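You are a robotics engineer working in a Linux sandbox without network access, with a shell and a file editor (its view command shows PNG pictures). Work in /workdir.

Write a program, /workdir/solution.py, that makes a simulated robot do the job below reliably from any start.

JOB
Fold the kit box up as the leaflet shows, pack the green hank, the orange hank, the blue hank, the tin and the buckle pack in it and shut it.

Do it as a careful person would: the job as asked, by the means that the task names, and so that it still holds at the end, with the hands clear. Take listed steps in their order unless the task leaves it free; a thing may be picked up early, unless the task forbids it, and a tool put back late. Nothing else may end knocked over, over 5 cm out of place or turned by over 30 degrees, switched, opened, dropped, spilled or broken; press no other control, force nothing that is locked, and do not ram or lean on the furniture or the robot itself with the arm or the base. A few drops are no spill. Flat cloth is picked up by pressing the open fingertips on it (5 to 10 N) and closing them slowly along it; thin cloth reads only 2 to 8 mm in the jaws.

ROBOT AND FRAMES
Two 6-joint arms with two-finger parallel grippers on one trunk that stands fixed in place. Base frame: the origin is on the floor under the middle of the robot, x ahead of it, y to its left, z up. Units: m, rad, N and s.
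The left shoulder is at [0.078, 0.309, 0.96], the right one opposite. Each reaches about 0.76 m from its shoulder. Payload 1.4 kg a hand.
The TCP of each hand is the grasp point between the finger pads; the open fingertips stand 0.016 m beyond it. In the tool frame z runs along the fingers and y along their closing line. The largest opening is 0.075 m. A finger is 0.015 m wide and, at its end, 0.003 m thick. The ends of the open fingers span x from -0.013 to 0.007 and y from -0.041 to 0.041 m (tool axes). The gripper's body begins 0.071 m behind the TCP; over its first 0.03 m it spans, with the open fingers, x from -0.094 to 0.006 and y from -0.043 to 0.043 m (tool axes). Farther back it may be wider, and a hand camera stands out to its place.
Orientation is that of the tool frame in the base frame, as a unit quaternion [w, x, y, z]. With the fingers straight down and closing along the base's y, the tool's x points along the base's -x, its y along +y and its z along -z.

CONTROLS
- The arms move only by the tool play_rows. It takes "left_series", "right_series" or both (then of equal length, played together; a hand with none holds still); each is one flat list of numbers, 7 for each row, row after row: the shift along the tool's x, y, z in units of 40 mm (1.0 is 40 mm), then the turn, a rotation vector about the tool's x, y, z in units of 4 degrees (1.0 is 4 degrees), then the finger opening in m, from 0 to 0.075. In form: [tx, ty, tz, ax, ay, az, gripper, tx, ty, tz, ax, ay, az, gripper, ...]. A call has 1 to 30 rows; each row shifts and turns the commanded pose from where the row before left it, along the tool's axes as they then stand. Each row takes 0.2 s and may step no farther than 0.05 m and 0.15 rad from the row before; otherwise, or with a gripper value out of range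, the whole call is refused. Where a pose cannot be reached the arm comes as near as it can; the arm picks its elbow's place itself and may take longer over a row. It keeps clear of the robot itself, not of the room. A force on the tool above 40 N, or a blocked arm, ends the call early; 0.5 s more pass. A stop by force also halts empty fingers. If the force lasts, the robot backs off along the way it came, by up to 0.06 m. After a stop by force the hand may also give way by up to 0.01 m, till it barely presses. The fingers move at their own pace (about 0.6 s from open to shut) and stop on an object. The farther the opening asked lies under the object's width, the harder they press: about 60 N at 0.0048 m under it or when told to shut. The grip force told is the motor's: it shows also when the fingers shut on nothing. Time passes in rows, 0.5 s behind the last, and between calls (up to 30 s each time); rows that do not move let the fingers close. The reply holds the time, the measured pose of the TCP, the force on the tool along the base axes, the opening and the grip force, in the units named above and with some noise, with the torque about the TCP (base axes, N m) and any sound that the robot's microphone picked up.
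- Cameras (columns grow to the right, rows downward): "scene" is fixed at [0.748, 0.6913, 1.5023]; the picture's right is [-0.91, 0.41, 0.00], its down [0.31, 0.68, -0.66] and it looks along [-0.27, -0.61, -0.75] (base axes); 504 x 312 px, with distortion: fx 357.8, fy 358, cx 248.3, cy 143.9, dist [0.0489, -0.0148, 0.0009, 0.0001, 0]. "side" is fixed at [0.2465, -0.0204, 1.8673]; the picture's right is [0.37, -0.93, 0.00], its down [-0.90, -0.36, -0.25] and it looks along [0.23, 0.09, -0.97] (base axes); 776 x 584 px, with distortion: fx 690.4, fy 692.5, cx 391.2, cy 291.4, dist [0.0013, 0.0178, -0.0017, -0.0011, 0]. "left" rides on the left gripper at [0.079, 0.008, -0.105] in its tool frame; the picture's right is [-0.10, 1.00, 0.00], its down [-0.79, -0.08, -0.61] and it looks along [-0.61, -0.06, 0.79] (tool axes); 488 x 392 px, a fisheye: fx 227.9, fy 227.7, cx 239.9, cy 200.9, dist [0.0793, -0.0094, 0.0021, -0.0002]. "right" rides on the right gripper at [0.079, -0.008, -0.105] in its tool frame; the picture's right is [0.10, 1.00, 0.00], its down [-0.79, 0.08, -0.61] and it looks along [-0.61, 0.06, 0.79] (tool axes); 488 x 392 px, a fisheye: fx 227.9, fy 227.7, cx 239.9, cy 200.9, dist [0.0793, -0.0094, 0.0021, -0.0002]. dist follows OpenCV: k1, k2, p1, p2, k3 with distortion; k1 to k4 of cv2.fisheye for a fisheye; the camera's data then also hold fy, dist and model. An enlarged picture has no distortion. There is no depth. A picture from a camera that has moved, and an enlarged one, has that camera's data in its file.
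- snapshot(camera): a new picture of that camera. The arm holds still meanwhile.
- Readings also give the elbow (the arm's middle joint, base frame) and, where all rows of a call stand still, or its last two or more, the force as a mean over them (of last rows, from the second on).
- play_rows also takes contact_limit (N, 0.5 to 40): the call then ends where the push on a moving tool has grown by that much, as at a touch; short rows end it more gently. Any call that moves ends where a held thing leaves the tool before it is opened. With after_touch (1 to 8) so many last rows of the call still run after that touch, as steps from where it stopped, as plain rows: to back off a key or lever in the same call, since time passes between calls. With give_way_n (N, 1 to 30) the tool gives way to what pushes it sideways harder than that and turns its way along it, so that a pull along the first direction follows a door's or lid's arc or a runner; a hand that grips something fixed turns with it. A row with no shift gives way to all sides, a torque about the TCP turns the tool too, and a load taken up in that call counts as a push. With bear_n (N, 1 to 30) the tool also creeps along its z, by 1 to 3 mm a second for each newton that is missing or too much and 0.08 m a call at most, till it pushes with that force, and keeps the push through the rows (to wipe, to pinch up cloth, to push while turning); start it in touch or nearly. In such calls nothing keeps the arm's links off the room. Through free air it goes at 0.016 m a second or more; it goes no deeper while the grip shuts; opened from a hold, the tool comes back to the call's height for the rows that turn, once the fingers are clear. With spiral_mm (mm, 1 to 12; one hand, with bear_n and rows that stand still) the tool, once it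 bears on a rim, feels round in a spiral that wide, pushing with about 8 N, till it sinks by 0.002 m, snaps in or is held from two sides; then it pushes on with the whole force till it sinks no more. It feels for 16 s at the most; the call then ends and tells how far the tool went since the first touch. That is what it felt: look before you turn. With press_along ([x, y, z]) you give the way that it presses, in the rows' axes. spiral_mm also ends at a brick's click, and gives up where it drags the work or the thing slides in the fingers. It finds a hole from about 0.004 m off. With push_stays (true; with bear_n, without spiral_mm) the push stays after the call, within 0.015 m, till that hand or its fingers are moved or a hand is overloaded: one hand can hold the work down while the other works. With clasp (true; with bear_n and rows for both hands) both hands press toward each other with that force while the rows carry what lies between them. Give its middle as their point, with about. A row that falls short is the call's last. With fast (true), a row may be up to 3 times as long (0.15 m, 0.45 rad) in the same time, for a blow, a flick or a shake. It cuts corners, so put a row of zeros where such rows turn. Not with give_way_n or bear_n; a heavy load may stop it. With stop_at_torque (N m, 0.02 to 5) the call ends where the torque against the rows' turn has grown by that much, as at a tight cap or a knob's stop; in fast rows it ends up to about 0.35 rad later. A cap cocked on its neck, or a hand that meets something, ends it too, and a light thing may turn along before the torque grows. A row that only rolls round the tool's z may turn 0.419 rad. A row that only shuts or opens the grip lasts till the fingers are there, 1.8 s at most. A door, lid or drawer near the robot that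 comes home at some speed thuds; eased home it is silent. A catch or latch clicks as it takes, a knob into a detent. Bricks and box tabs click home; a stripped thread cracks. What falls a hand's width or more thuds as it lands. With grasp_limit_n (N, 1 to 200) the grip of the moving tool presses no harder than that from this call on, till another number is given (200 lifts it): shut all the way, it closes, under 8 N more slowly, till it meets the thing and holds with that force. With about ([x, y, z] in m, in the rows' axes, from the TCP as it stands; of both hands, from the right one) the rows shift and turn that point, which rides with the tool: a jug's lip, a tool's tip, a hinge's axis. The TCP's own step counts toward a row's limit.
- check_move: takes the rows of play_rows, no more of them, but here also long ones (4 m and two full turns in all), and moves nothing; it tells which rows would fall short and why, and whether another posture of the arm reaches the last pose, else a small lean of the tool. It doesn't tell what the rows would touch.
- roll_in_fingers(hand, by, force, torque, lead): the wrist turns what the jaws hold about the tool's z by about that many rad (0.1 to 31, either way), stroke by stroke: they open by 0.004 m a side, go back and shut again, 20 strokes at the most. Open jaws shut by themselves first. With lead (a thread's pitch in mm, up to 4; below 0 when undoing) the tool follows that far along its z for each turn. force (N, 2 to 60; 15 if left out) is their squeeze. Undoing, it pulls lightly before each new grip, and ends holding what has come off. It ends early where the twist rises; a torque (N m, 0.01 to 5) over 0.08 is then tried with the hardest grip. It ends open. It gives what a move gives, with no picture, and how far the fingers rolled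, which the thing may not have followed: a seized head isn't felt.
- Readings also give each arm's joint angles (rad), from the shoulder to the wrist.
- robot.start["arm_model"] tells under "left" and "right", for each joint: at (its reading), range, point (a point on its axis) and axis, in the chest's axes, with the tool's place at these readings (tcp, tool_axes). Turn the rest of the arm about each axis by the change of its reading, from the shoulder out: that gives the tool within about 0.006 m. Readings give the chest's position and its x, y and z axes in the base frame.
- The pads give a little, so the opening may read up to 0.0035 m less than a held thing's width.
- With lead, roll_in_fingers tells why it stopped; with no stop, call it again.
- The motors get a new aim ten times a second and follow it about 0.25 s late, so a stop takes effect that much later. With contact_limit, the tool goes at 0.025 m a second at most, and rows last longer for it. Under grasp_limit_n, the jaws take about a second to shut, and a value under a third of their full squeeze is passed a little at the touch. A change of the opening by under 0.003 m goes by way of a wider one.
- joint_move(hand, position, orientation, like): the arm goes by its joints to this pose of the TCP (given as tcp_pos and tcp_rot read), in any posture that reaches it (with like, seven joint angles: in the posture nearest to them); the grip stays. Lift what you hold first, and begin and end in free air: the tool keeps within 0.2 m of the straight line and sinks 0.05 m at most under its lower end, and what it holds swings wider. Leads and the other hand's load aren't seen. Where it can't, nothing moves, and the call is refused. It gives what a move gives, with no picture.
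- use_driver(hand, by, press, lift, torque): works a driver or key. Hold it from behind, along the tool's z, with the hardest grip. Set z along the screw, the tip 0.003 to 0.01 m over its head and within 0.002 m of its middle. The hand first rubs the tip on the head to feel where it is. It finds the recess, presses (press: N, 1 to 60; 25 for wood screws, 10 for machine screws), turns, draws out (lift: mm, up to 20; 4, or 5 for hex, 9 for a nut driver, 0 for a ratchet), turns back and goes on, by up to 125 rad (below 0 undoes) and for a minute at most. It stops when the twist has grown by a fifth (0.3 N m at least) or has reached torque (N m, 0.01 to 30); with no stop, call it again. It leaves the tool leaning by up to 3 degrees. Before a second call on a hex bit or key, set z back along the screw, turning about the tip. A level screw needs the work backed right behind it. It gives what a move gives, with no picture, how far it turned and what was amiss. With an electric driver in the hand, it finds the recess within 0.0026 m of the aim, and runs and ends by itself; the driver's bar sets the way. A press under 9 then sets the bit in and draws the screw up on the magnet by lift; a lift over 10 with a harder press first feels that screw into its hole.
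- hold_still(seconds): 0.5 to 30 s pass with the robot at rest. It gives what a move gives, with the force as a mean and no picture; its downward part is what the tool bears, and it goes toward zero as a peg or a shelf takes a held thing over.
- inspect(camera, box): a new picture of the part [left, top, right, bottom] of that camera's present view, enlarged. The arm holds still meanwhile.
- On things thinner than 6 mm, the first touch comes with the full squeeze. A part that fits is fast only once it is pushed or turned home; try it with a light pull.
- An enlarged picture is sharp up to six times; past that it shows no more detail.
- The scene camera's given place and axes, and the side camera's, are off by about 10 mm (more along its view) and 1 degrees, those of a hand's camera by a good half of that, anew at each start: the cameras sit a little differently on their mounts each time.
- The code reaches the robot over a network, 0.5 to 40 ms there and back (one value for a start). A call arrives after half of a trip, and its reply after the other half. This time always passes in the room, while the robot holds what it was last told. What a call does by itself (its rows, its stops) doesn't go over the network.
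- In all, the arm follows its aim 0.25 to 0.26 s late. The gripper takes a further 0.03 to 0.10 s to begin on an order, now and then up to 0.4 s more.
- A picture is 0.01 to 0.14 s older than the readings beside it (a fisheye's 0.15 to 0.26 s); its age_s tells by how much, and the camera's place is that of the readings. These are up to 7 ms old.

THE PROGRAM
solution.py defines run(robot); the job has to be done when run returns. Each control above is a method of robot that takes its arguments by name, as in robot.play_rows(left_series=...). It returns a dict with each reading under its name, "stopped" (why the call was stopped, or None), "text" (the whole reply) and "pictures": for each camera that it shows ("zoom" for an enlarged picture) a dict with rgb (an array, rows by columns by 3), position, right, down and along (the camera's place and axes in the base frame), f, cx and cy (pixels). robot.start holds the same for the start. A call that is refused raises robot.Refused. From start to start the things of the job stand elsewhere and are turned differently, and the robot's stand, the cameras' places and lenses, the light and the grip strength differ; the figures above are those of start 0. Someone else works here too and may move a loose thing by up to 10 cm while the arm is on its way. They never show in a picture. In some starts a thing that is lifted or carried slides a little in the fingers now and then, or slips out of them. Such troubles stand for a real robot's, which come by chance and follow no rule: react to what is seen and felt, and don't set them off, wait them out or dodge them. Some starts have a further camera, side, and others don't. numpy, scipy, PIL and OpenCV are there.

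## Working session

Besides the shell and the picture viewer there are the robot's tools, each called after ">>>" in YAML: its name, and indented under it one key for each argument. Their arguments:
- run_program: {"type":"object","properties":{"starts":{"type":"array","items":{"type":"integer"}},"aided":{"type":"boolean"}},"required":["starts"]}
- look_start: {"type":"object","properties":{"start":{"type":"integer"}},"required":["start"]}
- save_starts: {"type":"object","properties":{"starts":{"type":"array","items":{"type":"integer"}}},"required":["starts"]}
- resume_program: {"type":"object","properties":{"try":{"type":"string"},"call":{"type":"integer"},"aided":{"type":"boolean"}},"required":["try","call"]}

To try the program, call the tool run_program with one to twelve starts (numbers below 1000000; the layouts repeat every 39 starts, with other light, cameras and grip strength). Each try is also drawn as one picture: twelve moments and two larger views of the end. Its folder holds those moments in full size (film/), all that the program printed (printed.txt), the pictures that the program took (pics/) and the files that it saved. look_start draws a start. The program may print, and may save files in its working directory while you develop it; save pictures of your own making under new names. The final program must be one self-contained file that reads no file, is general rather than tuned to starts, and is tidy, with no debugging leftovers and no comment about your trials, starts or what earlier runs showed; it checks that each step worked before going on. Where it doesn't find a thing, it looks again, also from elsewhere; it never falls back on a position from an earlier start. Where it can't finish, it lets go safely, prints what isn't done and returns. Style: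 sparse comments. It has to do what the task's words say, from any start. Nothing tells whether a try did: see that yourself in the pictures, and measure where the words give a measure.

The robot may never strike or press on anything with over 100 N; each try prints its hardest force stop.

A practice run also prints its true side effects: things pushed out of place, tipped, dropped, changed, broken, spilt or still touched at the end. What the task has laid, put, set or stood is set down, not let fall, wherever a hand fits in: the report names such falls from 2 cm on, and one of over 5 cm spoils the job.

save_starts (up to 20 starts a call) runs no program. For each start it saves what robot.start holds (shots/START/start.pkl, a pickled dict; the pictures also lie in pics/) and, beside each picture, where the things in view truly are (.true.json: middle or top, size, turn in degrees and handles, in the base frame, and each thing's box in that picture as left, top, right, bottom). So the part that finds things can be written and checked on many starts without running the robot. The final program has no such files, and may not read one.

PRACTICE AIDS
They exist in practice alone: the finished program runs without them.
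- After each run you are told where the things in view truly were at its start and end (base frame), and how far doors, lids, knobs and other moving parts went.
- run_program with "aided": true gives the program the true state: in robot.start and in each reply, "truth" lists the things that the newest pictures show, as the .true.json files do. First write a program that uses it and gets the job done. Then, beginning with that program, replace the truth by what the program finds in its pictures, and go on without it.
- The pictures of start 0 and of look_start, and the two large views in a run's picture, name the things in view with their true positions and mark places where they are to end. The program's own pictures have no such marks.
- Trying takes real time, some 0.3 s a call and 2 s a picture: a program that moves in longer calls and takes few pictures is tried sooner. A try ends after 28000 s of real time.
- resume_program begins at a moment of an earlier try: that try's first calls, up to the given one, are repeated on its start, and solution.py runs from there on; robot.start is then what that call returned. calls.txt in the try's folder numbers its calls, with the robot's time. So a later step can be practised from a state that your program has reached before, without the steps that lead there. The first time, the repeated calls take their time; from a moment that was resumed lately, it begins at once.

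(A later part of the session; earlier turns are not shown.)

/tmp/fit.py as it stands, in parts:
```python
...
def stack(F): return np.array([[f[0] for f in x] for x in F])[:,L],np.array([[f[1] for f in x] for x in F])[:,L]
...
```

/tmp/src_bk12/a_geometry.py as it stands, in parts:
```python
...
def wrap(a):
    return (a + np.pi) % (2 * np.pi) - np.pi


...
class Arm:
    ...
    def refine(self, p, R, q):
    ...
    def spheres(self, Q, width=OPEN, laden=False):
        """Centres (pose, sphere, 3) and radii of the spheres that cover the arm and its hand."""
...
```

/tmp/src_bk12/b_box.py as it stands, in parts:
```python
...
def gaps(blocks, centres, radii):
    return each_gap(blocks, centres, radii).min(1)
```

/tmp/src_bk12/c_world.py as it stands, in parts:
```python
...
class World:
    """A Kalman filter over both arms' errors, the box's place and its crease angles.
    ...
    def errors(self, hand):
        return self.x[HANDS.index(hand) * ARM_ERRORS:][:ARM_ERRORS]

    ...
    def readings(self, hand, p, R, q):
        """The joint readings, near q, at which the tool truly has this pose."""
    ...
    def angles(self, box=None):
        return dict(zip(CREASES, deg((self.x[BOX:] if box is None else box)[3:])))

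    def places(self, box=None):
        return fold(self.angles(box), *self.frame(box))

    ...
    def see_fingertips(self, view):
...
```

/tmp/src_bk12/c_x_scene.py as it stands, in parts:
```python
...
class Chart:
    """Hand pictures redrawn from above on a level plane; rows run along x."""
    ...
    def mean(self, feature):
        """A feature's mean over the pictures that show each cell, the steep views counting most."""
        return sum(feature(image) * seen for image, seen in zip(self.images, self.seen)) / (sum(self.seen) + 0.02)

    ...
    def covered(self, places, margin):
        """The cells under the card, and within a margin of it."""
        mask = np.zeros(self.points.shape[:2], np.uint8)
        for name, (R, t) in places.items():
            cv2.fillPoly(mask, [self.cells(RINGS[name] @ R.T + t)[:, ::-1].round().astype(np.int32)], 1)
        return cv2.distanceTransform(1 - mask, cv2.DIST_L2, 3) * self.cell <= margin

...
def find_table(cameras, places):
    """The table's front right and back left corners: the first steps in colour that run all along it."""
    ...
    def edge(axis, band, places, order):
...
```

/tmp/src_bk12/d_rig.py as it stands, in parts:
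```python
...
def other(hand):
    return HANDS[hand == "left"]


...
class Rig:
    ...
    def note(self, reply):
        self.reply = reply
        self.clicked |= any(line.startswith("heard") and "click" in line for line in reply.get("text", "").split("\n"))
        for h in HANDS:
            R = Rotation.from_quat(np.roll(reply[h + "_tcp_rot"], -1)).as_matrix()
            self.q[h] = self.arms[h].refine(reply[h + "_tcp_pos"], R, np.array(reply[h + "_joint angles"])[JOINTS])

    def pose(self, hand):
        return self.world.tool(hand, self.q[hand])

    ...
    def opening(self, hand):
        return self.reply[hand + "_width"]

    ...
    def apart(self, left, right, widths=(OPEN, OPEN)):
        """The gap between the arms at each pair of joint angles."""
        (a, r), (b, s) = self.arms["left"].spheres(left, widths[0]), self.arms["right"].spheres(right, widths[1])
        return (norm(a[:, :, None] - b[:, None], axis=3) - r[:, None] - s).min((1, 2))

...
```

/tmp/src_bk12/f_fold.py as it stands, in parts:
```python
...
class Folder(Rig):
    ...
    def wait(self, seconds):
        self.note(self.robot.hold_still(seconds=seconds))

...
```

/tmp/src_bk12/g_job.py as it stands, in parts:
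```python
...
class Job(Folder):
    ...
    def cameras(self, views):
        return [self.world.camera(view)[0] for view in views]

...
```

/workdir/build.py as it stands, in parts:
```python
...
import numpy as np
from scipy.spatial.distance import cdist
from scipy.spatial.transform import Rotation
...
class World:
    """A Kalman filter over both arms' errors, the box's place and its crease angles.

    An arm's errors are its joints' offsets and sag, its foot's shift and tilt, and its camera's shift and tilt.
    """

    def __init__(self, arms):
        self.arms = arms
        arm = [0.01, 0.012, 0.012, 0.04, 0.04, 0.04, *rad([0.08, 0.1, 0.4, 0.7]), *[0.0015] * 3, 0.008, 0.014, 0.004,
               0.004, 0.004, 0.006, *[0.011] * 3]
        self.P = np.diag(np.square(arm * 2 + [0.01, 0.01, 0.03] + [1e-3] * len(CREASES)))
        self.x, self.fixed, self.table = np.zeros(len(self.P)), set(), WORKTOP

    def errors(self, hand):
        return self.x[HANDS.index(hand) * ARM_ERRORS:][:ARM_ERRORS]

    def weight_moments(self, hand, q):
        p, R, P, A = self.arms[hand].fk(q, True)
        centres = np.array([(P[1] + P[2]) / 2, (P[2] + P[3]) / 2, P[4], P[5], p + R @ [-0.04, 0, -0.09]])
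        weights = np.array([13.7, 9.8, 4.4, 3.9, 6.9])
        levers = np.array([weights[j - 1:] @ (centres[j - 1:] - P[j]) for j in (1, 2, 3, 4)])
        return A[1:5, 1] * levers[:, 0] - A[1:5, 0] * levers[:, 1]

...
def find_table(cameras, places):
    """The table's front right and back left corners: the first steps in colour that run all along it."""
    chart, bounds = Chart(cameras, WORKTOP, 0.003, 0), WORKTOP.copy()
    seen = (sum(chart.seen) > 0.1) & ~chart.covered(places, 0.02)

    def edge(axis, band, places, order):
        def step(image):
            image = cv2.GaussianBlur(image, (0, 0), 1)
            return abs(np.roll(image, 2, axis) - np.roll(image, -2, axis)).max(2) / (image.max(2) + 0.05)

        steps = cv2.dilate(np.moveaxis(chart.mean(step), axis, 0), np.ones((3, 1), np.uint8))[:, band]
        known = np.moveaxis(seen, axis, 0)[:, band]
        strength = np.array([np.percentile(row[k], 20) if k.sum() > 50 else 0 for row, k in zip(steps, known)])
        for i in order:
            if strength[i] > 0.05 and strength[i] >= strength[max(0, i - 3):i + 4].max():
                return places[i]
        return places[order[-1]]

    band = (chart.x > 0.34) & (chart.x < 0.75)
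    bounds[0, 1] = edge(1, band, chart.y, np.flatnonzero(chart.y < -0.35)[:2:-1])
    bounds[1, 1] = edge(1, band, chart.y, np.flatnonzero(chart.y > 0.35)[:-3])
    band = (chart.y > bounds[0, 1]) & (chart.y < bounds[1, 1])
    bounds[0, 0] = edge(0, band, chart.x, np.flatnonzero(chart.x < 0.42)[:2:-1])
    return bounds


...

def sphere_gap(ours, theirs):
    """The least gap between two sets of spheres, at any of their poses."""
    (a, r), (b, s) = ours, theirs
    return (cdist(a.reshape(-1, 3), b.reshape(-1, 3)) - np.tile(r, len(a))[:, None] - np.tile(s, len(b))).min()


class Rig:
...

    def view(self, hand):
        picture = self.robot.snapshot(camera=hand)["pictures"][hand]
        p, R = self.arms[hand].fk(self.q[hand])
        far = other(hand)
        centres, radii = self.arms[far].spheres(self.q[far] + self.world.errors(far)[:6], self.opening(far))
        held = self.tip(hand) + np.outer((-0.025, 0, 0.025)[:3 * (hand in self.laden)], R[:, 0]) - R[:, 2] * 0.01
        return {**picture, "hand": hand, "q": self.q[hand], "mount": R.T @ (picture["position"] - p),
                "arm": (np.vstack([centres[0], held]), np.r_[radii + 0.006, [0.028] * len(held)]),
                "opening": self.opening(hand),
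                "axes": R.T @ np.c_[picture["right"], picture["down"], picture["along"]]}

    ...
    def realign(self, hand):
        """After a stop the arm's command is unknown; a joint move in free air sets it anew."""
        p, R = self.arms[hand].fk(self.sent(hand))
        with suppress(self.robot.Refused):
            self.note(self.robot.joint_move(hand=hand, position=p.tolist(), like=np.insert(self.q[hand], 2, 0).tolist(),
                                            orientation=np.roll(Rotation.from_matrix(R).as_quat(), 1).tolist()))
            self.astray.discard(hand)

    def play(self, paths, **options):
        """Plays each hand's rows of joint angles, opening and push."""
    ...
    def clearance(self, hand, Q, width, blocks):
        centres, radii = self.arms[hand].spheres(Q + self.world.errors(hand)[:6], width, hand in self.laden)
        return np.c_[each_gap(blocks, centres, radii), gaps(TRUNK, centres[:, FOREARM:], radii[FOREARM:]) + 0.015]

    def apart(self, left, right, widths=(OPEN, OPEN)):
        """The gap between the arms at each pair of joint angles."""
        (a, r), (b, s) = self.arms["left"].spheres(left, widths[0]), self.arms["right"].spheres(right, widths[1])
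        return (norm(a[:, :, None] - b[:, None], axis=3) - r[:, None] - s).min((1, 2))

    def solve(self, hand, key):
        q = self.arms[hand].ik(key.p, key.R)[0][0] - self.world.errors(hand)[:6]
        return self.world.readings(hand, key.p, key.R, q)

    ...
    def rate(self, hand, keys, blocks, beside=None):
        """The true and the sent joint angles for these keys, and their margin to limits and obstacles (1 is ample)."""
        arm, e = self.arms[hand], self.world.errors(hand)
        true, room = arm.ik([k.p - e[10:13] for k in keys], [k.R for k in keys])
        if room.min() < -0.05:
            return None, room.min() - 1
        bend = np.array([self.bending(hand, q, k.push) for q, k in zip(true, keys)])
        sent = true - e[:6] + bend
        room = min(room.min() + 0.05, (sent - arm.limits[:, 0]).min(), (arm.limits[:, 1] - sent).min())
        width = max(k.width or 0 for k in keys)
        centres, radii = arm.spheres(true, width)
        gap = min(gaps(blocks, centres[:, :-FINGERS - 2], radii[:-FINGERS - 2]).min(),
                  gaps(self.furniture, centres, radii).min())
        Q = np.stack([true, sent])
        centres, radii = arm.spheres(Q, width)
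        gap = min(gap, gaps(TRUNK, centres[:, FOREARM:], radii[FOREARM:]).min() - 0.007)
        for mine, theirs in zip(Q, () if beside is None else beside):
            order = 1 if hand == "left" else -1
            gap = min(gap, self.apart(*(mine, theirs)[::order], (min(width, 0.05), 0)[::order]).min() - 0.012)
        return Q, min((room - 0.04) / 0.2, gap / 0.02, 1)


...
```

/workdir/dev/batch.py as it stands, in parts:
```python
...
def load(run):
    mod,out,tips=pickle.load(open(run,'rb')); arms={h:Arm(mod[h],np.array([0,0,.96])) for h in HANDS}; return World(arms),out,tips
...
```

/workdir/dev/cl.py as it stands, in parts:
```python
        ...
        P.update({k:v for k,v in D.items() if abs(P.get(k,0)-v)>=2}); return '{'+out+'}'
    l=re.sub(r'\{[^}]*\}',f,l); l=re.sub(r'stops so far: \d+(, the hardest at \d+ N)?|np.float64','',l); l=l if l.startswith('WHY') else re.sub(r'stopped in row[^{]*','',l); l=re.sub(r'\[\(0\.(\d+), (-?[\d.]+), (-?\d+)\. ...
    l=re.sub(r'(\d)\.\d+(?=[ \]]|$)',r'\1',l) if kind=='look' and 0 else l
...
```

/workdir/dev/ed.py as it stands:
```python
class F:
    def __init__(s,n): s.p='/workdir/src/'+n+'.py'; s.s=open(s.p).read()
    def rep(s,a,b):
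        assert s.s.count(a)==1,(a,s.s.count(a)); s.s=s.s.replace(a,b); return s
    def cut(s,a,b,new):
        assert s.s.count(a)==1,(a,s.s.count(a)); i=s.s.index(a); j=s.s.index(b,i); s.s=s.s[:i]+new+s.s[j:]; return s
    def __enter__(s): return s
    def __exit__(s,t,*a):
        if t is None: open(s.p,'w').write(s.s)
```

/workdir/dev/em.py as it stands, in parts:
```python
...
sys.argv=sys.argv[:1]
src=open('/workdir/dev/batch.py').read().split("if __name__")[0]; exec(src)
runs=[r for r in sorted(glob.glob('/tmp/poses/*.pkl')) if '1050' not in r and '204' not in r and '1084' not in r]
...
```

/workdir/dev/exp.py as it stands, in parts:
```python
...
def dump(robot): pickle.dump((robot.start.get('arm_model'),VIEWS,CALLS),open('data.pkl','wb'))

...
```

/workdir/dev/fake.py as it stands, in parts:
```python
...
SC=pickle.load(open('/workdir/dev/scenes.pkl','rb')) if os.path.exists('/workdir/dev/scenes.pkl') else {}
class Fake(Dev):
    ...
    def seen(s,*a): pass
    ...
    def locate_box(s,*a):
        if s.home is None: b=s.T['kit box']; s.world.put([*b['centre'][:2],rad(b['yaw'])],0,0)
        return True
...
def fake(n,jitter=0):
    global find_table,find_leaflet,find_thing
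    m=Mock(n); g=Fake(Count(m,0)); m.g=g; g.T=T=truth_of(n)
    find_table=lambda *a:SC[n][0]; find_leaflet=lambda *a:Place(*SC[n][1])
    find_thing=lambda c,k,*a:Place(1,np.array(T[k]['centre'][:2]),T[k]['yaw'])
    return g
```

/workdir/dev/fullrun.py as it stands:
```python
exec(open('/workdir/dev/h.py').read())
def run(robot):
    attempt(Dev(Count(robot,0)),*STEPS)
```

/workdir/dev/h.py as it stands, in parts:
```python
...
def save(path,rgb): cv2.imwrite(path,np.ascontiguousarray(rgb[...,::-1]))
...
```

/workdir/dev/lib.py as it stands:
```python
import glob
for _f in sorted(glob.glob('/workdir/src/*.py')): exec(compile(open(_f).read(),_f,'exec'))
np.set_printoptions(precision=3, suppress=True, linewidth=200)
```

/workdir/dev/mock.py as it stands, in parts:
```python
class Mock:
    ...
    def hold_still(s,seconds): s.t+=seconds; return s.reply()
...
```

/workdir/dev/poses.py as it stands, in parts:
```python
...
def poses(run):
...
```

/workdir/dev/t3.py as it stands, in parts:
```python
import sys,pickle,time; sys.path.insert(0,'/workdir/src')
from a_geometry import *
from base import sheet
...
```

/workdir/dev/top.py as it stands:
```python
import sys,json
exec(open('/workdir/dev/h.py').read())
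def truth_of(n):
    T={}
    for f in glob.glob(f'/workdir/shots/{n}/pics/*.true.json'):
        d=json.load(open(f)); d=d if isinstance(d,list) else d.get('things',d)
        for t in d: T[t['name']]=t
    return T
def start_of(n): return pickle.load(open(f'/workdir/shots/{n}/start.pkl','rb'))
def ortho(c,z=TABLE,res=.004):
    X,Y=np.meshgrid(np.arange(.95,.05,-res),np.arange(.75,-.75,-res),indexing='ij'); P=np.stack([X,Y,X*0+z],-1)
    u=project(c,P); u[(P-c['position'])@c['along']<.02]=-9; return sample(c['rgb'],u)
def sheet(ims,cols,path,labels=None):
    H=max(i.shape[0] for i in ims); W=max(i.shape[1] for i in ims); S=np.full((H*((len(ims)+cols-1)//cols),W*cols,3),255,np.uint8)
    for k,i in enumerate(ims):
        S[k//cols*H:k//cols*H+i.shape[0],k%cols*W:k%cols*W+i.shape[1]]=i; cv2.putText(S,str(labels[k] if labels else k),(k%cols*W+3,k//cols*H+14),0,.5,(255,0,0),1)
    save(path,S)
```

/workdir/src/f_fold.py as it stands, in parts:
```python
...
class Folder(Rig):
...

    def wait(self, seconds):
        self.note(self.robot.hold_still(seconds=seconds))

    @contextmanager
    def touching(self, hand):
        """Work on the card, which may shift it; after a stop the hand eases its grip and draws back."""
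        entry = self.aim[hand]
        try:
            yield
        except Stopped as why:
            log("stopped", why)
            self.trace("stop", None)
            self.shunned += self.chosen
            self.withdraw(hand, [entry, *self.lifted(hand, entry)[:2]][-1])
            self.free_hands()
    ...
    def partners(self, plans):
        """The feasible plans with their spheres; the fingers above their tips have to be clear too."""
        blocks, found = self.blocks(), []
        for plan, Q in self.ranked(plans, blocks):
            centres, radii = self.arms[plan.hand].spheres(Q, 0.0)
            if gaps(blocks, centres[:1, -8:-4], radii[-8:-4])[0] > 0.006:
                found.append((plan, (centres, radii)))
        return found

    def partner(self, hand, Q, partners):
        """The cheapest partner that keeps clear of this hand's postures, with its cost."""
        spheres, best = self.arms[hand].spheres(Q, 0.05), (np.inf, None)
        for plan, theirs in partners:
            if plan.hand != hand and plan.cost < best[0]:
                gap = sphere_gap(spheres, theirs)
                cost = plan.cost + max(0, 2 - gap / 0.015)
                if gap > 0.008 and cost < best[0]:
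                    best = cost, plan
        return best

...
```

```bash
cd /workdir; cp -r src /tmp/src_bk13
cat > /tmp/e.py <<'EOF'
import sys; sys.path.insert(0,'/workdir/dev')
from ed import F
with F('c_world') as f:
    f.rep('''    An arm's errors are its joints' offsets and sag, its foot's shift and tilt, and its camera's shift and tilt.
    """
''','''    An arm's errors are its joints' offsets and sag, its foot's shift and tilt, and its camera's shift and tilt.
    The fingertips stay near their readings, so an offset at the wrist goes with one at the foot that makes up for it.
    """
''')
    f.rep('''        arm = [0.01, 0.012, 0.012, 0.04, 0.04, 0.04, *rad([0.08, 0.1, 0.4, 0.7]), *[0.0015] * 3, 0.008, 0.014, 0.004,
               0.004, 0.004, 0.006, *[0.011] * 3]
        self.P = np.diag(np.square(arm * 2 + [0.01, 0.01, 0.03] + [1e-3] * len(CREASES)))
        self.x, self.fixed, self.table = np.zeros(len(self.P)), set(), WORKTOP
''','''        usual = np.r_[rad([0, 0.35, 0.15, 0, 0, 0, 0.04, 0, 0.44, 0.92]), mm([0.6, 0, -1]), rad([0, -1, 0]), np.zeros(6)]
        root = np.diag(np.r_[rad([0.25, 0.25, 0.25, 3.2, 2.4, 2.4, 0.02, 0.04, 0.14, 0.25]), mm([1.5, 1.8, 1]),
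                             rad([0.25, 0.3, 0.15]), mm([5, 4, 6]), rad([0.55] * 3)])
        root[[2, 10, 12], 3] = root[3, 3] * np.array([0.05, 0.27, -0.02])
        root[[0, 2], 4] = root[4, 4] * np.array([0.34, -0.09])
        self.P = block_diag(*[root @ root.T] * 2, np.diag(np.square([0.01, 0.01, 0.03] + [1e-3] * len(CREASES))))
        self.x, self.fixed, self.table = np.r_[usual, usual, np.zeros(len(self.P) - BOX)], set(), WORKTOP
''')
    f.rep('''    def weight_moments(self''','''    def spheres(self, hand, Q, *grip):
        """The spheres that cover an arm where it truly is at these joint readings."""
        e = self.errors(hand)
        centres, radii = self.arms[hand].spheres(Q + e[:6], *grip)
        return centres + e[10:13], radii

    def weight_moments(self''')
with F('a_geometry') as f:
    f.rep('from scipy.spatial.distance','from scipy.linalg import block_diag\nfrom scipy.spatial.distance')
with F('d_rig') as f:
    f.rep('''def sphere_gap(ours''','''def gap_by_pose(ours, theirs):
    """The gap between two sets of spheres at each pair of their poses."""
    (a, r), (b, s) = ours, theirs
    return (norm(a[:, :, None] - b[:, None], axis=3) - r[:, None] - s).min((1, 2))


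def sphere_gap(ours''')
    f.rep('''    def view(self, hand):
        picture =''','''    def wait(self, seconds):
        self.note(self.robot.hold_still(seconds=seconds))

    def steady(self, hand):
        """Waits while an outstretched arm sways, since a picture is older than its readings."""
        for _ in range(4 if self.q[hand][2] < 1.25 else 0):
            before = self.pose(hand)[0]
            self.wait(0.5)
            if norm(self.pose(hand)[0] - before) < 0.002:
                break

    def view(self, hand):
        self.steady(hand)
        picture =''')
    f.rep('self.arms[far].spheres(self.q[far] + self.world.errors(far)[:6], self.opening(far))','self.world.spheres(far, self.q[far], self.opening(far))')
    f.rep('''            self.astray.discard(hand)
''','''            self.astray.discard(hand)
            self.wait(0.5)
''')
    f.rep('self.arms[hand].spheres(Q + self.world.errors(hand)[:6], width, hand in self.laden)','self.world.spheres(hand, Q, width, hand in self.laden)')
    f.rep('''        """The gap between the arms at each pair of joint angles."""
        (a, r), (b, s) = self.arms["left"].spheres(left, widths[0]), self.arms["right"].spheres(right, widths[1])
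        return (norm(a[:, :, None] - b[:, None], axis=3) - r[:, None] - s).min((1, 2))
''','''        """The gap between the arms at each pair of joint angles, truly and as the robot reckons it."""
        arms = list(zip(HANDS, (left, right), widths))
        return np.minimum(gap_by_pose(*(self.world.spheres(h, Q, w) for h, Q, w in arms)),
                          gap_by_pose(*(self.arms[h].spheres(Q, w) for h, Q, w in arms)))

    def bodies(self, hand, Q, width):
        """An arm's true spheres at the joint readings Q[0], followed by those of its commands Q[1]."""
        true, radii = self.world.spheres(hand, Q[0], width)
        return np.vstack([true, self.arms[hand].spheres(Q[1], width)[0]]), radii
''')
    f.rep('''        q = self.arms[hand].ik(key.p, key.R)[0][0] - self.world.errors(hand)[:6]
        return self.world.readings(hand, key.p, key.R, q)''','''        e = self.world.errors(hand)
        return self.world.readings(hand, key.p, key.R, self.arms[hand].ik(key.p - e[10:13], key.R)[0][0] - e[:6])''')
    f.rep('"""The true and the sent joint angles for these keys, and their margin to limits and obstacles (1 is ample)."""','"""The joint readings and commands for these keys, and their margin to limits and obstacles (1 is ample)."""')
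    f.rep('''        centres, radii = arm.spheres(true, width)
        gap = min(gaps(blocks, centres[:, :-FINGERS - 2], radii[:-FINGERS - 2]).min(),
                  gaps(self.furniture, centres, radii).min())
        Q = np.stack([true, sent])
        centres, radii = arm.spheres(Q, width)
        gap = min(gap, gaps(TRUNK, centres[:, FOREARM:], radii[FOREARM:]).min() - 0.007)
        for mine, theirs in zip(Q, () if beside is None else beside):
            order = 1 if hand == "left" else -1
            gap = min(gap, self.apart(*(mine, theirs)[::order], (min(width, 0.05), 0)[::order]).min() - 0.012)
''','''        Q = np.stack([true - e[:6], sent])
        centres, radii = self.bodies(hand, Q, width)
        gap = min(gaps(blocks, centres[:len(keys), :-FINGERS - 2], radii[:-FINGERS - 2]).min(),
                  gaps(self.furniture, centres[:len(keys)], radii).min(),
                  gaps(TRUNK, centres[:, FOREARM:], radii[FOREARM:]).min() - 0.007)
        if beside is not None:
            theirs = self.bodies(other(hand), np.broadcast_to(beside, Q.shape), 0)
            gap = min(gap, gap_by_pose(self.bodies(hand, Q, min(width, 0.05)), theirs).min() - 0.012)
''')
with F('f_fold') as f:
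    f.rep('''    def wait(self, seconds):
        self.note(self.robot.hold_still(seconds=seconds))

''','')
    f.rep('self.arms[plan.hand].spheres(Q, 0.0)','self.bodies(plan.hand, Q, 0.0)')
    f.rep('self.arms[hand].spheres(Q, 0.05)','self.bodies(hand, Q, 0.05)')
with F('c_x_scene') as f:
    f.rep('''    bounds[0, 0] = edge(0, band, chart.x, np.flatnonzero(chart.x < 0.42)[:2:-1])
''','''    nearest = min((RINGS[name] @ R.T + t)[:, 0].min() for name, (R, t) in places.items())
    bounds[0, 0] = edge(0, band, chart.x, np.flatnonzero(chart.x < np.clip(nearest + 0.02, 0.18, 0.42))[:2:-1])
''')
EOF
python3 /tmp/e.py; grep -n "Q\[" src/*.py; cat dev/d1.py; sed -n 1,200p dev/dry.py | head -120
```

```text
src/d_rig.py:118:                sent = {h: np.insert(Q, long + 1, (Q[long] + Q[long + 1]) / 2, 0) for h, Q in sent.items()}
src/d_rig.py:129:            sent, widths = {h: Q[30:] for h, Q in sent.items()}, {h: w[30:] for h, w in widths.items()}
src/d_rig.py:223:        """An arm's true spheres at the joint readings Q[0], followed by those of its commands Q[1]."""
src/d_rig.py:224:        true, radii = self.world.spheres(hand, Q[0], width)
src/d_rig.py:225:        return np.vstack([true, self.arms[hand].spheres(Q[1], width)[0]]), radii
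src/d_rig.py:240:        return list(Q[room > 0.02])
src/d_rig.py:263:            kept = (ends - 0.003 + 0.05 * abs(Q[:, None] - [start, goal]).max(2)[..., None]).min(1)
src/d_rig.py:299:        timed[hand] += [*np.linspace(timed[hand][-1], [Q[0], *self.lifted(hand, Q[0])][-1], 4)[1:], *Q]
src/d_rig.py:322:            timed = {h: np.array(Q + Q[-1:] * (count + 2 - len(Q))) for h, Q in timed.items()}
src/f_fold.py:198:                travel = abs(Q[0, 0] - self.aim[plan.hand]).max()
src/f_fold.py:199:                failures = sum(hand == plan.hand and abs(q - Q[0, 0]).max() < 0.2 for hand, q in self.shunned)
src/f_fold.py:710:            for push, _ in itertools.islice(self.ranked(pushes, blocks, Q[:, [0] * 13 + [6, 7]]), 1):
import sys
exec(open('/workdir/dev/fake.py').read())
for n in map(int,sys.argv[1:]):
    LOG=open('/tmp/dry/%d.log'%n,'w')
    t=time.time(); g=fake(n); res='ok'
    try:
        for f in (g.survey,g.bend_inner_wall,g.raise_sides,g.fold_ears,g.close_front,g.fold_lid,g.pack,g.shut,g.leave): f()
    except Trouble as e: res='FAILED '+str(e)
    LOG.close(); L=open('/tmp/dry/%d.log'%n).read()
    print(n,res,'home',(g.home*[1e3,1e3,57.3]).round(),'t %.0f'%g.reply['t'],'cpu %.0f'%(time.time()-t),sorted(set(l[8:] for l in L.split('\n') if l.startswith('TROUBLE'))),flush=True)
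import sys,os
exec(open('/workdir/solution.py').read()); exec(open('/workdir/dev/mock.py').read())
os.makedirs('/tmp/dry',exist_ok=True); os.chdir('/tmp/dry')
World.fit=lambda *a,**k:100; World.see_fingertips=lambda *a:None; full=lambda g,t,*a:state(g,t); show=peek=spy=zoomhand=lambda *a,**k:None
if len(sys.argv)>2:
    def resume(robot,run,cls,n=0):
        d,x,P,mod=pickle.load(open(glob.glob(f'/workdir/runs/{run}*/st/{sys.argv[2]}.pkl')[0],'rb'))
        g=cls(Count(robot,n)); g.__dict__.update(d); g.world.x,g.world.P=x,P; robot.g=g
        for h in HANDS: robot.pose[h]=g.arms[h].fk(g.sent(h))
        return g
m=Mock(int(sys.argv[1])); t=time.time(); run(m); print('t',m.t,'calls',m.n,'cpu',time.time()-t)
```

```bash
cd /workdir; cat > /tmp/e.py <<'EOF'
import sys; sys.path.insert(0,'/workdir/dev')
from ed import F
with F('d_rig') as f:
    f.rep('''        return list(Q[room > 0.02])''','''        return list(Q[room > 0.02 + max(0, self.world.errors(hand)[3]) * (Q[:, 3] > 1.35)])''')
with F('g_job') as f:
    f.rep('self.world.table + [(0, 0.02), (0, -0.02)] if near is None else near[:2] + np.array([[-0.15], [0.15]])','self.world.table + mm([(-25, 20), (0, -20)]) if near is None else near[:2] + mm([[-150], [150]])')
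EOF
python3 /tmp/e.py; cat dev/fake.py | head -80; cat > /tmp/b.py <<'EOF'
import sys,json,glob
exec(open('/workdir/dev/h.py').read())
np.set_printoptions(precision=3,suppress=True,linewidth=200)
# replay the survey offline from logged pictures
def views_of(run,n):
    out=[]
    for f in sorted(glob.glob(f'/workdir/runs/{run}/my/*.pkl'))[:n]:
        v,x,P,T,prior=pickle.load(open(f,'rb')); out.append((v,x,T,prior))
    return out
for run in sys.argv[1:]:
    mod,_,_=pickle.load(open(f'/tmp/poses/{run}.pkl','rb')); arms={h:Arm(mod[h],np.array([0,0,.96])) for h in HANDS}; w=World(arms)
    ex={}
    V=views_of(run,6)
    for v,*_ in V: ex[v['hand']]=v
    views=[]
    for f in [f for f in sorted(glob.glob(f'/workdir/runs/{run}/pics/*.json')) if not os.path.basename(f).startswith('000') and f.endswith(('left.json','right.json'))][:10]:
        c=json.load(open(f)); c={k:np.array(v) if isinstance(v,list) else v for k,v in c.items()}; c['rgb']=cv2.imread(f[:-4]+'png')[...,::-1].copy()
        h='left' if f.endswith('left.json') else 'right'; e=ex[h]; R=np.c_[c['right'],c['down'],c['along']]@e['axes'].T; p=c['position']-R@e['mount']
        q=arms[h].refine(p,R,arms[h].ik(p,R)[0][0]); views.append({**e,**c,'q':q,'arm':(np.zeros((0,3)),np.zeros(0)),'opening':OPEN})
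    T=[t for t in V[0][2] if t['name']=='kit box'][0]; true=np.r_[T['centre'][:2],rad(T['yaw'])]
    off=lambda x:np.r_[(x[BOX:BOX+2]-true[:2])*1e3,deg(wrap(x[BOX+2]-true[2]))].round(1)
    j=Job.__new__(Job); j.world=w; j.seen=lambda *a:None
    for v in views[:6]: w.see_fingertips(v)
    ok=j.locate_box(views[:6],range(0,360,4)); a=off(w.x); tb=find_table(j.cameras(views[:6]),w.places())
    m=[]
    for v in views[6:]: w.see_fingertips(v); m.append(w.fit(v))
    print(run,ok,'old',off(V[0][1]),'new',a,off(w.x),np.round(m,2),'e3',deg(w.x[[3,25]]).round(1),'e4',deg(w.x[[4,26]]).round(1),'table',tb.ravel(),flush=True)
EOF
ls /tmp/poses | sed 's/.pkl//' > /tmp/l; (python3 /tmp/b.py $(head -10 /tmp/l) > /tmp/o1 2>&1 & python3 /tmp/b.py $(tail -10 /tmp/l) > /tmp/o2 2>&1; wait); cat /tmp/o1 /tmp/o2; grep -h "^table" runs/10[458]*/log.txt | cut -c1-60
```

```text
# dry run of the whole job on a layout, with perfect perception
import sys,os
exec(open('/workdir/dev/top.py').read()); exec(open('/workdir/dev/mock.py').read())
os.makedirs('/tmp/dry',exist_ok=True); os.chdir('/tmp/dry')
World.fit=lambda *a,**k:1; World.see_fingertips=lambda *a:None; World.overlap=lambda *a:(0,1); World.gauge=lambda w,v,n,A:(w.angles()[n],99); show=lambda *a,**k:None; keep=lambda *a:None
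SC=pickle.load(open('/workdir/dev/scenes.pkl','rb')) if os.path.exists('/workdir/dev/scenes.pkl') else {}
class Fake(Dev):
    shut_at=.0085
    def seen(s,*a): pass
    def record(s,*a): pass
    def opening(s,h): return max(s.reply[h+'_width'],s.shut_at)
    def trace(s,tag,h,*a):
        if a and isinstance(a[0],Stroke): k=a[0]; log('  stroke',h,k.name,'flip',k.flip,'lean',k.lean,'tilt',k.tilt,'along',k.along)
        if tag.startswith('KEEP'): log(tag,'%.0f'%s.reply['t'])
        if tag[:5]=='press': s.clicked=True
    def wall_angle(s,*a): return super().wall_angle(*a)+7
    def locate_box(s,*a):
        if s.home is None: b=s.T['kit box']; s.world.put([*b['centre'][:2],rad(b['yaw'])],0,0)
        return True
    def fetch(s,name,*a):
        s.cur=name; s.shut_at=THINGS[name][1]; return super().fetch(name,*a)
    def set_down(s,hand,key):
        super().set_down(hand,key); s.shut_at=.0085; s.T[s.cur]={'centre':key.p+key.R[:,2]*TIP,'yaw':deg(np.arctan2(key.R[1,1],key.R[0,1]))+90}
def fake(n,jitter=0):
    global find_table,find_leaflet,find_thing
    m=Mock(n); g=Fake(Count(m,0)); m.g=g; g.T=T=truth_of(n)
    find_table=lambda *a:SC[n][0]; find_leaflet=lambda *a:Place(*SC[n][1])
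    find_thing=lambda c,k,*a:Place(1,np.array(T[k]['centre'][:2]),T[k]['yaw'])
    return g
Traceback (most recent call last):
  File "/tmp/b.py", line 18, in <module>
    h='left' if f.endswith('left.json') else 'right'; e=ex[h]; R=np.c_[c['right'],c['down'],c['along']]@e['axes'].T; p=c['position']-R@e['mount']
                                                        ~~^^^
KeyError: 'left'
Traceback (most recent call last):
  File "/tmp/b.py", line 18, in <module>
    h='left' if f.endswith('left.json') else 'right'; e=ex[h]; R=np.c_[c['right'],c['down'],c['along']]@e['axes'].T; p=c['position']-R@e['mount']
                                                        ~~^^^
KeyError: 'left'
table [ 0.178 -0.525  0.9    0.483] leaflet [0.636 0.06 ] 6 
table [ 0.238 -0.48   0.9    0.519] leaflet [ 0.687 -0.057] 
table [ 0.298 -0.588  0.9    0.414] leaflet [ 0.774 -0.048] 
table [ 0.244 -0.483  0.9    0.519] leaflet [ 0.678 -0.054] 
table [ 0.307 -0.438  0.9    0.558] leaflet [ 0.762 -0.084] 
table [ 0.301 -0.429  0.9    0.576] leaflet [0.774 0.036] -8
table [ 0.295 -0.534  0.9    0.468] leaflet [ 0.72  -0.072] 
table [ 0.169 -0.435  0.9    0.567] leaflet [ 0.543 -0.015] 
table [ 0.295 -0.534  0.9    0.465] leaflet [ 0.714 -0.069] 
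table [ 0.205 -0.543  0.9    0.459] leaflet [0.63 0.03] 6 ho
table [ 0.25  -0.528  0.9    0.477] leaflet [ 0.687 -0.156] 
table [ 0.298 -0.495  0.9    0.507] leaflet [ 0.753 -0.045] 
table [ 0.169 -0.558  0.9    0.45 ] leaflet [0.624 0.009] -1
table [ 0.298 -0.435  0.9    0.567] leaflet [ 0.789 -0.078] 
table [ 0.244 -0.489  0.9    0.513] leaflet [0.69  0.012] -2
table [ 0.268 -0.501  0.9    0.501] leaflet [0.687 0.027] 12
table [ 0.271 -0.534  0.9    0.468] leaflet [ 0.543 -0.012] 
table [ 0.25  -0.471  0.9    0.534] leaflet [0.744 0.012] -4
table [ 0.28  -0.537  0.9    0.465] leaflet [ 0.543 -0.018] 
table [ 0.256 -0.468  0.9    0.534] leaflet [0.741 0.009] -4
```

```bash
cd /workdir; sed -i 's/V=views_of(run,6)/V=views_of(run,30)/' /tmp/b.py; (python3 /tmp/b.py $(head -10 /tmp/l) > /tmp/o1 2>&1 & python3 /tmp/b.py $(tail -10 /tmp/l) > /tmp/o2 2>&1; wait); cat /tmp/o1 /tmp/o2
```

```text
104_start166 True old [-12.8  10.1   1.7] new [0.1 3.1 0.4] [0.4 2.4 0.5] [1. 1. 1. 1.] e3 [4.9 1.1] e4 [-0.5 -1.8] table [ 0.196 -0.531  0.9    0.468]
104_start167 True old [-7.7  4.   0.3] new [ 0.7  0.6 -0.3] [ 0.8  0.1 -0.2] [1.   1.   0.99 0.94] e3 [2.7 0.7] e4 [1.4 1.5] table [ 0.244 -0.483  0.9    0.516]
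104_start168 True old [ 1.8 -3.1  0.4] new [ 1.1 -3.3  0.4] [ 0.8 -2.4  0.2] [1.   1.   0.8  0.97] e3 [0.1 0.2] e4 [-0.5 -2.3] table [ 0.169 -0.588  0.9    0.414]
104_start170 True old [-1.7  1.1 -0.1] new [ 2.8 -0.3 -0.4] [ 2.7 -0.5 -0.4] [0.9  0.97 0.98 1.  ] e3 [1.7 0.4] e4 [ 1.  -0.6] table [ 0.169 -0.486  0.9    0.516]
104_start199 True old [10.6 -3.6 -0.5] new [0.5 0.1 0.1] [ 0.5 -0.4  0.1] [0.99 1.   0.85 0.87] e3 [-3.6 -0.8] e4 [ 0.4 -1.3] table [ 0.169 -0.435  0.9    0.564]
104_start200 True old [5.3 6.1 1.3] new [ 1.4 -0.6  0.3] [ 0.8 -1.1  0.4] [0.94 1.   0.81 0.88] e3 [ 1.4 -3.1] e4 [-0.6  0.3] table [ 0.169 -0.435  0.9    0.564]
104_start204 True old [ 1.8 -0.1 -0.7] new [ 1.7  0.6 -0.5] [ 1.9  0.8 -0.5] [1.   0.99 0.99 0.96] e3 [-0.7  0.7] e4 [ 0.3 -0.1] table [ 0.295 -0.534  0.9    0.468]
104_start232 True old [2.1 0.8 0.1] new [ 0.9 -0.4 -0.1] [ 1.1  0.2 -0.1] [1. 1. 1. 1.] e3 [-0.1 -0.7] e4 [-1.7 -2.3] table [ 0.169 -0.435  0.9    0.567]
105_start243 True old [ 0.4 -1.6 -0.6] new [ 1.2 -0.1 -0.4] [ 1.1  0.3 -0.4] [1.   1.   0.99 0.96] e3 [-0.5  0.7] e4 [0.2 0.1] table [ 0.295 -0.531  0.9    0.465]
105_start249 True old [ 9.5 -5.5 -0.5] new [ 0.1 -2.7  0.2] [ 0.2 -2.2  0.3] [1.   1.   0.97 1.  ] e3 [-3.8 -1.7] e4 [-2.4  0.3] table [ 0.202 -0.537  0.9    0.465]
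105_start250 True old [3.9 3.9 1.4] new [ 0.7 -2.4  0.2] [ 0.6 -2.3  0.2] [0.97 1.   0.81 0.74] e3 [ 1.9 -2.2] e4 [-0.1 -1.9] table [ 0.169 -0.537  0.9    0.465]
105_start252 True old [ 0.1 -6.8 -1.5] new [ 1.8  0.4 -0.4] [ 1.7  0.3 -0.4] [1. 1. 1. 1.] e3 [-1.7  1.7] e4 [-0.4  1.8] table [ 0.301 -0.483  0.9    0.513]
105_start253 True old [-10.1 -11.1  -2.5] new [ 1.4  1.6 -0.1] [ 2.1  2.1 -0.1] [1. 1. 1. 1.] e3 [-1.7  6.3] e4 [-1.1 -0.2] table [ 0.202 -0.534  0.9    0.468]
105_start254 True old [1.1 1.  0.1] new [ 1.5  0.3 -0.1] [ 1.5 -0.3  0. ] [0.98 1.   0.8  0.86] e3 [ 0.5 -0.2] e4 [-0.2 -0.4] table [ 0.169 -0.435  0.9    0.564]
105_start255 True old [-4.2 -0.7  0.3] new [ 0.8 -2.9 -0.1] [ 0.9 -2.6 -0.1] [0.98 0.99 0.99 1.  ] e3 [1.7 0.3] e4 [-0.3  0.9] table [ 0.25  -0.489  0.9    0.51 ]
105_start256 True old [  6.  -10.2  -1.4] new [ 1.  -0.9  0.3] [ 1.4 -0.9  0.2] [1.   1.   0.78 0.76] e3 [-4.7  1.8] e4 [1.7 1.4] table [ 0.169 -0.486  0.9    0.516]
108_start1045 True old [-5.2  1.7  0.3] new [0.2 0.5 0.1] [0.9 0.8 0.1] [1.   0.99 1.   1.  ] e3 [1.6 0.8] e4 [0.9 2.7] table [ 0.169 -0.534  0.9    0.468]
108_start1050 True old [11.4 12.1  1.5] new [-0.9 -0.2 -0.3] [-0.4  0.7 -0.4] [1.   0.99 1.   0.93] e3 [ 0.3 -8. ] e4 [-2.6  1.1] table [ 0.169 -0.486  0.9    0.516]
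108_start1084 True old [-3.6 -1.3  0.2] new [ 0.9 -1.3  0.2] [ 1.7 -0.9  0.1] [1.   0.99 1.   1.  ] e3 [1.5 0.7] e4 [1. 3.] table [ 0.169 -0.537  0.9    0.465]
108_start1089 True old [11.4 13.7  1.7] new [-2.2  0.8 -0.2] [-1.2  1.8 -0.3] [1.   0.96 0.99 0.91] e3 [ 0.1 -8.1] e4 [-2.4  1.1] table [ 0.169 -0.486  0.9    0.516]
```

```bash
cd /workdir; cat >> /tmp/b.py <<'EOF'
    cams=j.cameras(views[:6]); ch=Chart(cams,WORKTOP,0.003,0); im=np.dstack([ch.mean(lambda i:i[...,k]) for k in range(3)])
    pickle.dump((cams,w.places()),open(f'/tmp/tb_{run}.pkl','wb'))
    save(f'/tmp/tb_{run}.png',(im*220).clip(0,255).astype(np.uint8))
EOF
(python3 /tmp/b.py $(head -10 /tmp/l) > /tmp/o1 2>&1 & python3 /tmp/b.py $(tail -10 /tmp/l) > /tmp/o2 2>&1; wait); python3 -c "
import cv2,numpy as np
n=['104_start168','104_start170','104_start199','105_start250','105_start256','108_start1045','108_start1050','104_start232']
I=[cv2.imread(f'/tmp/tb_{r}.png')[:170] for r in n]
cv2.imwrite('/tmp/o.png',np.vstack([np.hstack(I[i:i+2]) for i in range(0,8,2)]))"
```

```text
(no output)
```

View /tmp/o.png

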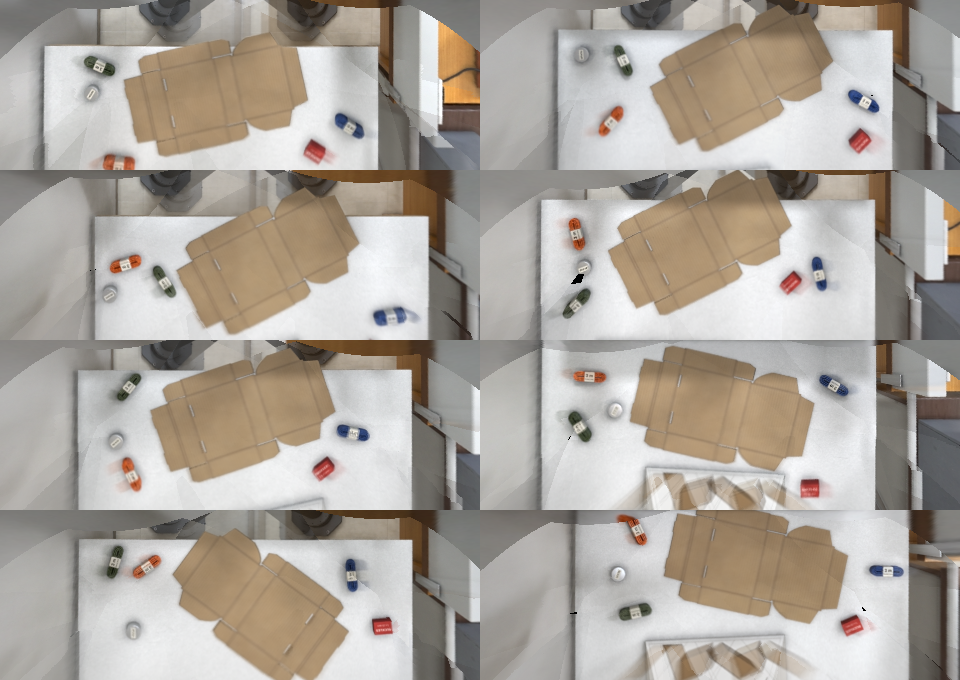

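```bash
cd /workdir; cat > /tmp/e.py <<'EOF'
import sys; sys.path.insert(0,'/workdir/dev')
from ed import F
with F('c_x_scene') as f:
    f.rep('''    nearest = min((RINGS[name] @ R.T + t)[:, 0].min() for name, (R, t) in places.items())
    bounds[0, 0] = edge(0, band, chart.x, np.flatnonzero(chart.x < np.clip(nearest + 0.02, 0.18, 0.42))[:2:-1])
''','''    bounds[0, 0] = edge(0, band, chart.x, np.flatnonzero(chart.x < max(0.18, places["base"][1][0] - 0.08))[:2:-1])
''')
EOF
python3 /tmp/e.py; cat > /tmp/c.py <<'EOF'
exec(open('/workdir/dev/fake.py').read().split("class Fake")[0])
print([(n,round(SC[n][0][0,0],3),round(truth_of(n)['kit box']['centre'][0]-SC[n][0][0,0],3)) for n in SC])
for f in sorted(glob.glob('/tmp/tb_*.pkl')):
    cams,places=pickle.load(open(f,'rb')); t=find_table(cams,places)
    chart=Chart(cams,WORKTOP,.003,0); seen=(sum(chart.seen)>.1)&~chart.covered(places,.02); band=(chart.y>t[0,1])&(chart.y<t[1,1])
    def step(image):
        image = cv2.GaussianBlur(image, (0, 0), 1)
        return abs(np.roll(image, 2, 0) - np.roll(image, -2, 0)).max(2) / (image.max(2) + 0.05)
    steps=cv2.dilate(chart.mean(step),np.ones((3,1),np.uint8))[:,band]; known=seen[:,band]
    S=np.array([np.percentile(r[k],20) if k.sum()>50 else 0 for r,k in zip(steps,known)]); i=np.argmin(abs(chart.x-t[0,0])); lim=np.argmin(abs(chart.x-places['base'][1][0]+.08))
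    print(f[8:-4],t.ravel().round(3),'strength %.3f'%S[i],'best behind %.3f'%S[i+6:max(i+7,lim)].max(),'n',known[i].sum())
EOF
python3 /tmp/c.py | sed 's/np.float64//g'
```

```text
[(0, (0.295), (0.182)), (1, (0.292), (0.222)), (2, (0.307), (0.188)), (3, (0.283), (0.166)), (4, (0.295), (0.162)), (5, (0.298), (0.158)), (6, (0.169), (0.13)), (7, (0.193), (0.184)), (8, (0.253), (0.202)), (9, (0.298), (0.172)), (10, (0.199), (0.211)), (11, (0.241), (0.182)), (12, (0.169), (0.281)), (13, (0.253), (0.14)), (14, (0.259), (0.157)), (15, (0.268), (0.118)), (16, (0.259), (0.141)), (17, (0.169), (0.189)), (18, (0.295), (0.178)), (19, (0.268), (0.128)), (20, (0.313), (0.137)), (21, (0.247), (0.21)), (22, (0.247), (0.152)), (23, (0.202), (0.195)), (24, (0.169), (0.134)), (25, (0.283), (0.212)), (26, (0.187), (0.123)), (27, (0.25), (0.208)), (28, (0.295), (0.166)), (29, (0.301), (0.148)), (30, (0.181), (0.181)), (31, (0.169), (0.183)), (32, (0.34), (0.163)), (33, (0.289), (0.197)), (34, (0.247), (0.155)), (35, (0.223), (0.138)), (36, (0.256), (0.229)), (37, (0.169), (0.134)), (38, (0.235), (0.21))]
104_start166 [ 0.193 -0.534  0.9    0.468] strength 0.525 best behind 0.063 n 333
104_start167 [ 0.247 -0.483  0.9    0.516] strength 0.259 best behind 0.022 n 275
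104_start168 [ 0.298 -0.588  0.9    0.414] strength 0.307 best behind 0.010 n 185
104_start170 [ 0.25  -0.486  0.9    0.516] strength 0.139 best behind 0.030 n 212
104_start199 [ 0.298 -0.438  0.9    0.561] strength 0.458 best behind 0.008 n 202
104_start200 [ 0.298 -0.435  0.9    0.564] strength 0.382 best behind 0.012 n 201
104_start204 [ 0.298 -0.534  0.9    0.468] strength 0.531 best behind 0.016 n 286
104_start232 [ 0.169 -0.435  0.9    0.567] strength 0.022 best behind 0.021 n 214
105_start243 [ 0.295 -0.531  0.9    0.465] strength 0.402 best behind 0.014 n 287
105_start249 [ 0.202 -0.537  0.9    0.465] strength 0.262 best behind 0.032 n 317
105_start250 [ 0.247 -0.537  0.9    0.465] strength 0.171 best behind 0.022 n 200
105_start252 [ 0.301 -0.483  0.9    0.513] strength 0.477 best behind 0.008 n 265
105_start253 [ 0.202 -0.534  0.9    0.468] strength 0.122 best behind 0.046 n 311
105_start254 [ 0.301 -0.435  0.9    0.564] strength 0.370 best behind 0.007 n 195
105_start255 [ 0.25  -0.489  0.9    0.51 ] strength 0.191 best behind 0.041 n 332
105_start256 [ 0.25  -0.486  0.9    0.513] strength 0.236 best behind 0.022 n 191
108_start1045 [ 0.169 -0.537  0.9    0.465] strength 0.049 best behind 0.048 n 300
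108_start1050 [ 0.244 -0.483  0.9    0.516] strength 0.370 best behind 0.040 n 263
108_start1084 [ 0.169 -0.537  0.9    0.465] strength 0.043 best behind 0.053 n 300
108_start1089 [ 0.244 -0.483  0.9    0.519] strength 0.226 best behind 0.036 n 263
```

```bash
cd /workdir; cat > /tmp/e.py <<'EOF'
import sys; sys.path.insert(0,'/workdir/dev')
from ed import F
with F('c_x_scene') as f:
    f.rep('if strength[i] > 0.05 and','if strength[i] > (0.09, 0.05)[axis] and')
EOF
python3 /tmp/e.py; python3 /tmp/c.py | tail -20 | cut -c1-60 | awk '{printf "%s %s %s; ", $1,$2,$3}'; (timeout 500 python3 dev/d1.py 31 19 6 > /tmp/o1 2>&1 & timeout 500 python3 dev/d1.py 36 10 1 > /tmp/o2 2>&1; wait); echo; cat /tmp/o1 /tmp/o2
```

```text
104_start166 [ 0.193; 104_start167 [ 0.247; 104_start168 [ 0.298; 104_start170 [ 0.25; 104_start199 [ 0.298; 104_start200 [ 0.298; 104_start204 [ 0.298; 104_start232 [ 0.169; 105_start243 [ 0.295; 105_start249 [ 0.202; 105_start250 [ 0.247; 105_start252 [ 0.301; 105_start253 [ 0.202; 105_start254 [ 0.301; 105_start255 [ 0.25; 105_start256 [ 0.25; 108_start1045 [ 0.169; 108_start1050 [ 0.244; 108_start1084 [ 0.169; 108_start1089 [ 0.244; 
31 ok home [405. -40.   0.] t 537 cpu 24 []
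19 ok home [415. -40.  -6.] t 537 cpu 21 []
6 ok home [390.  40. 171.] t 563 cpu 32 ['raise the right wing no way to reach the right wing']
36 ok home [415.  80. 186.] t 537 cpu 23 []
10 ok home [410. -40.   0.] t 533 cpu 25 []
1 ok home [415. -20.   3.] t 547 cpu 25 []
```

```bash
cd /workdir; python3 dev/build.py /tmp/solution_110.py; cp -r src /tmp/src_bk14; cp dev/fullrun.py solution.py
```

```text
/tmp/solution_110.py 2587 lines; longest 131
```

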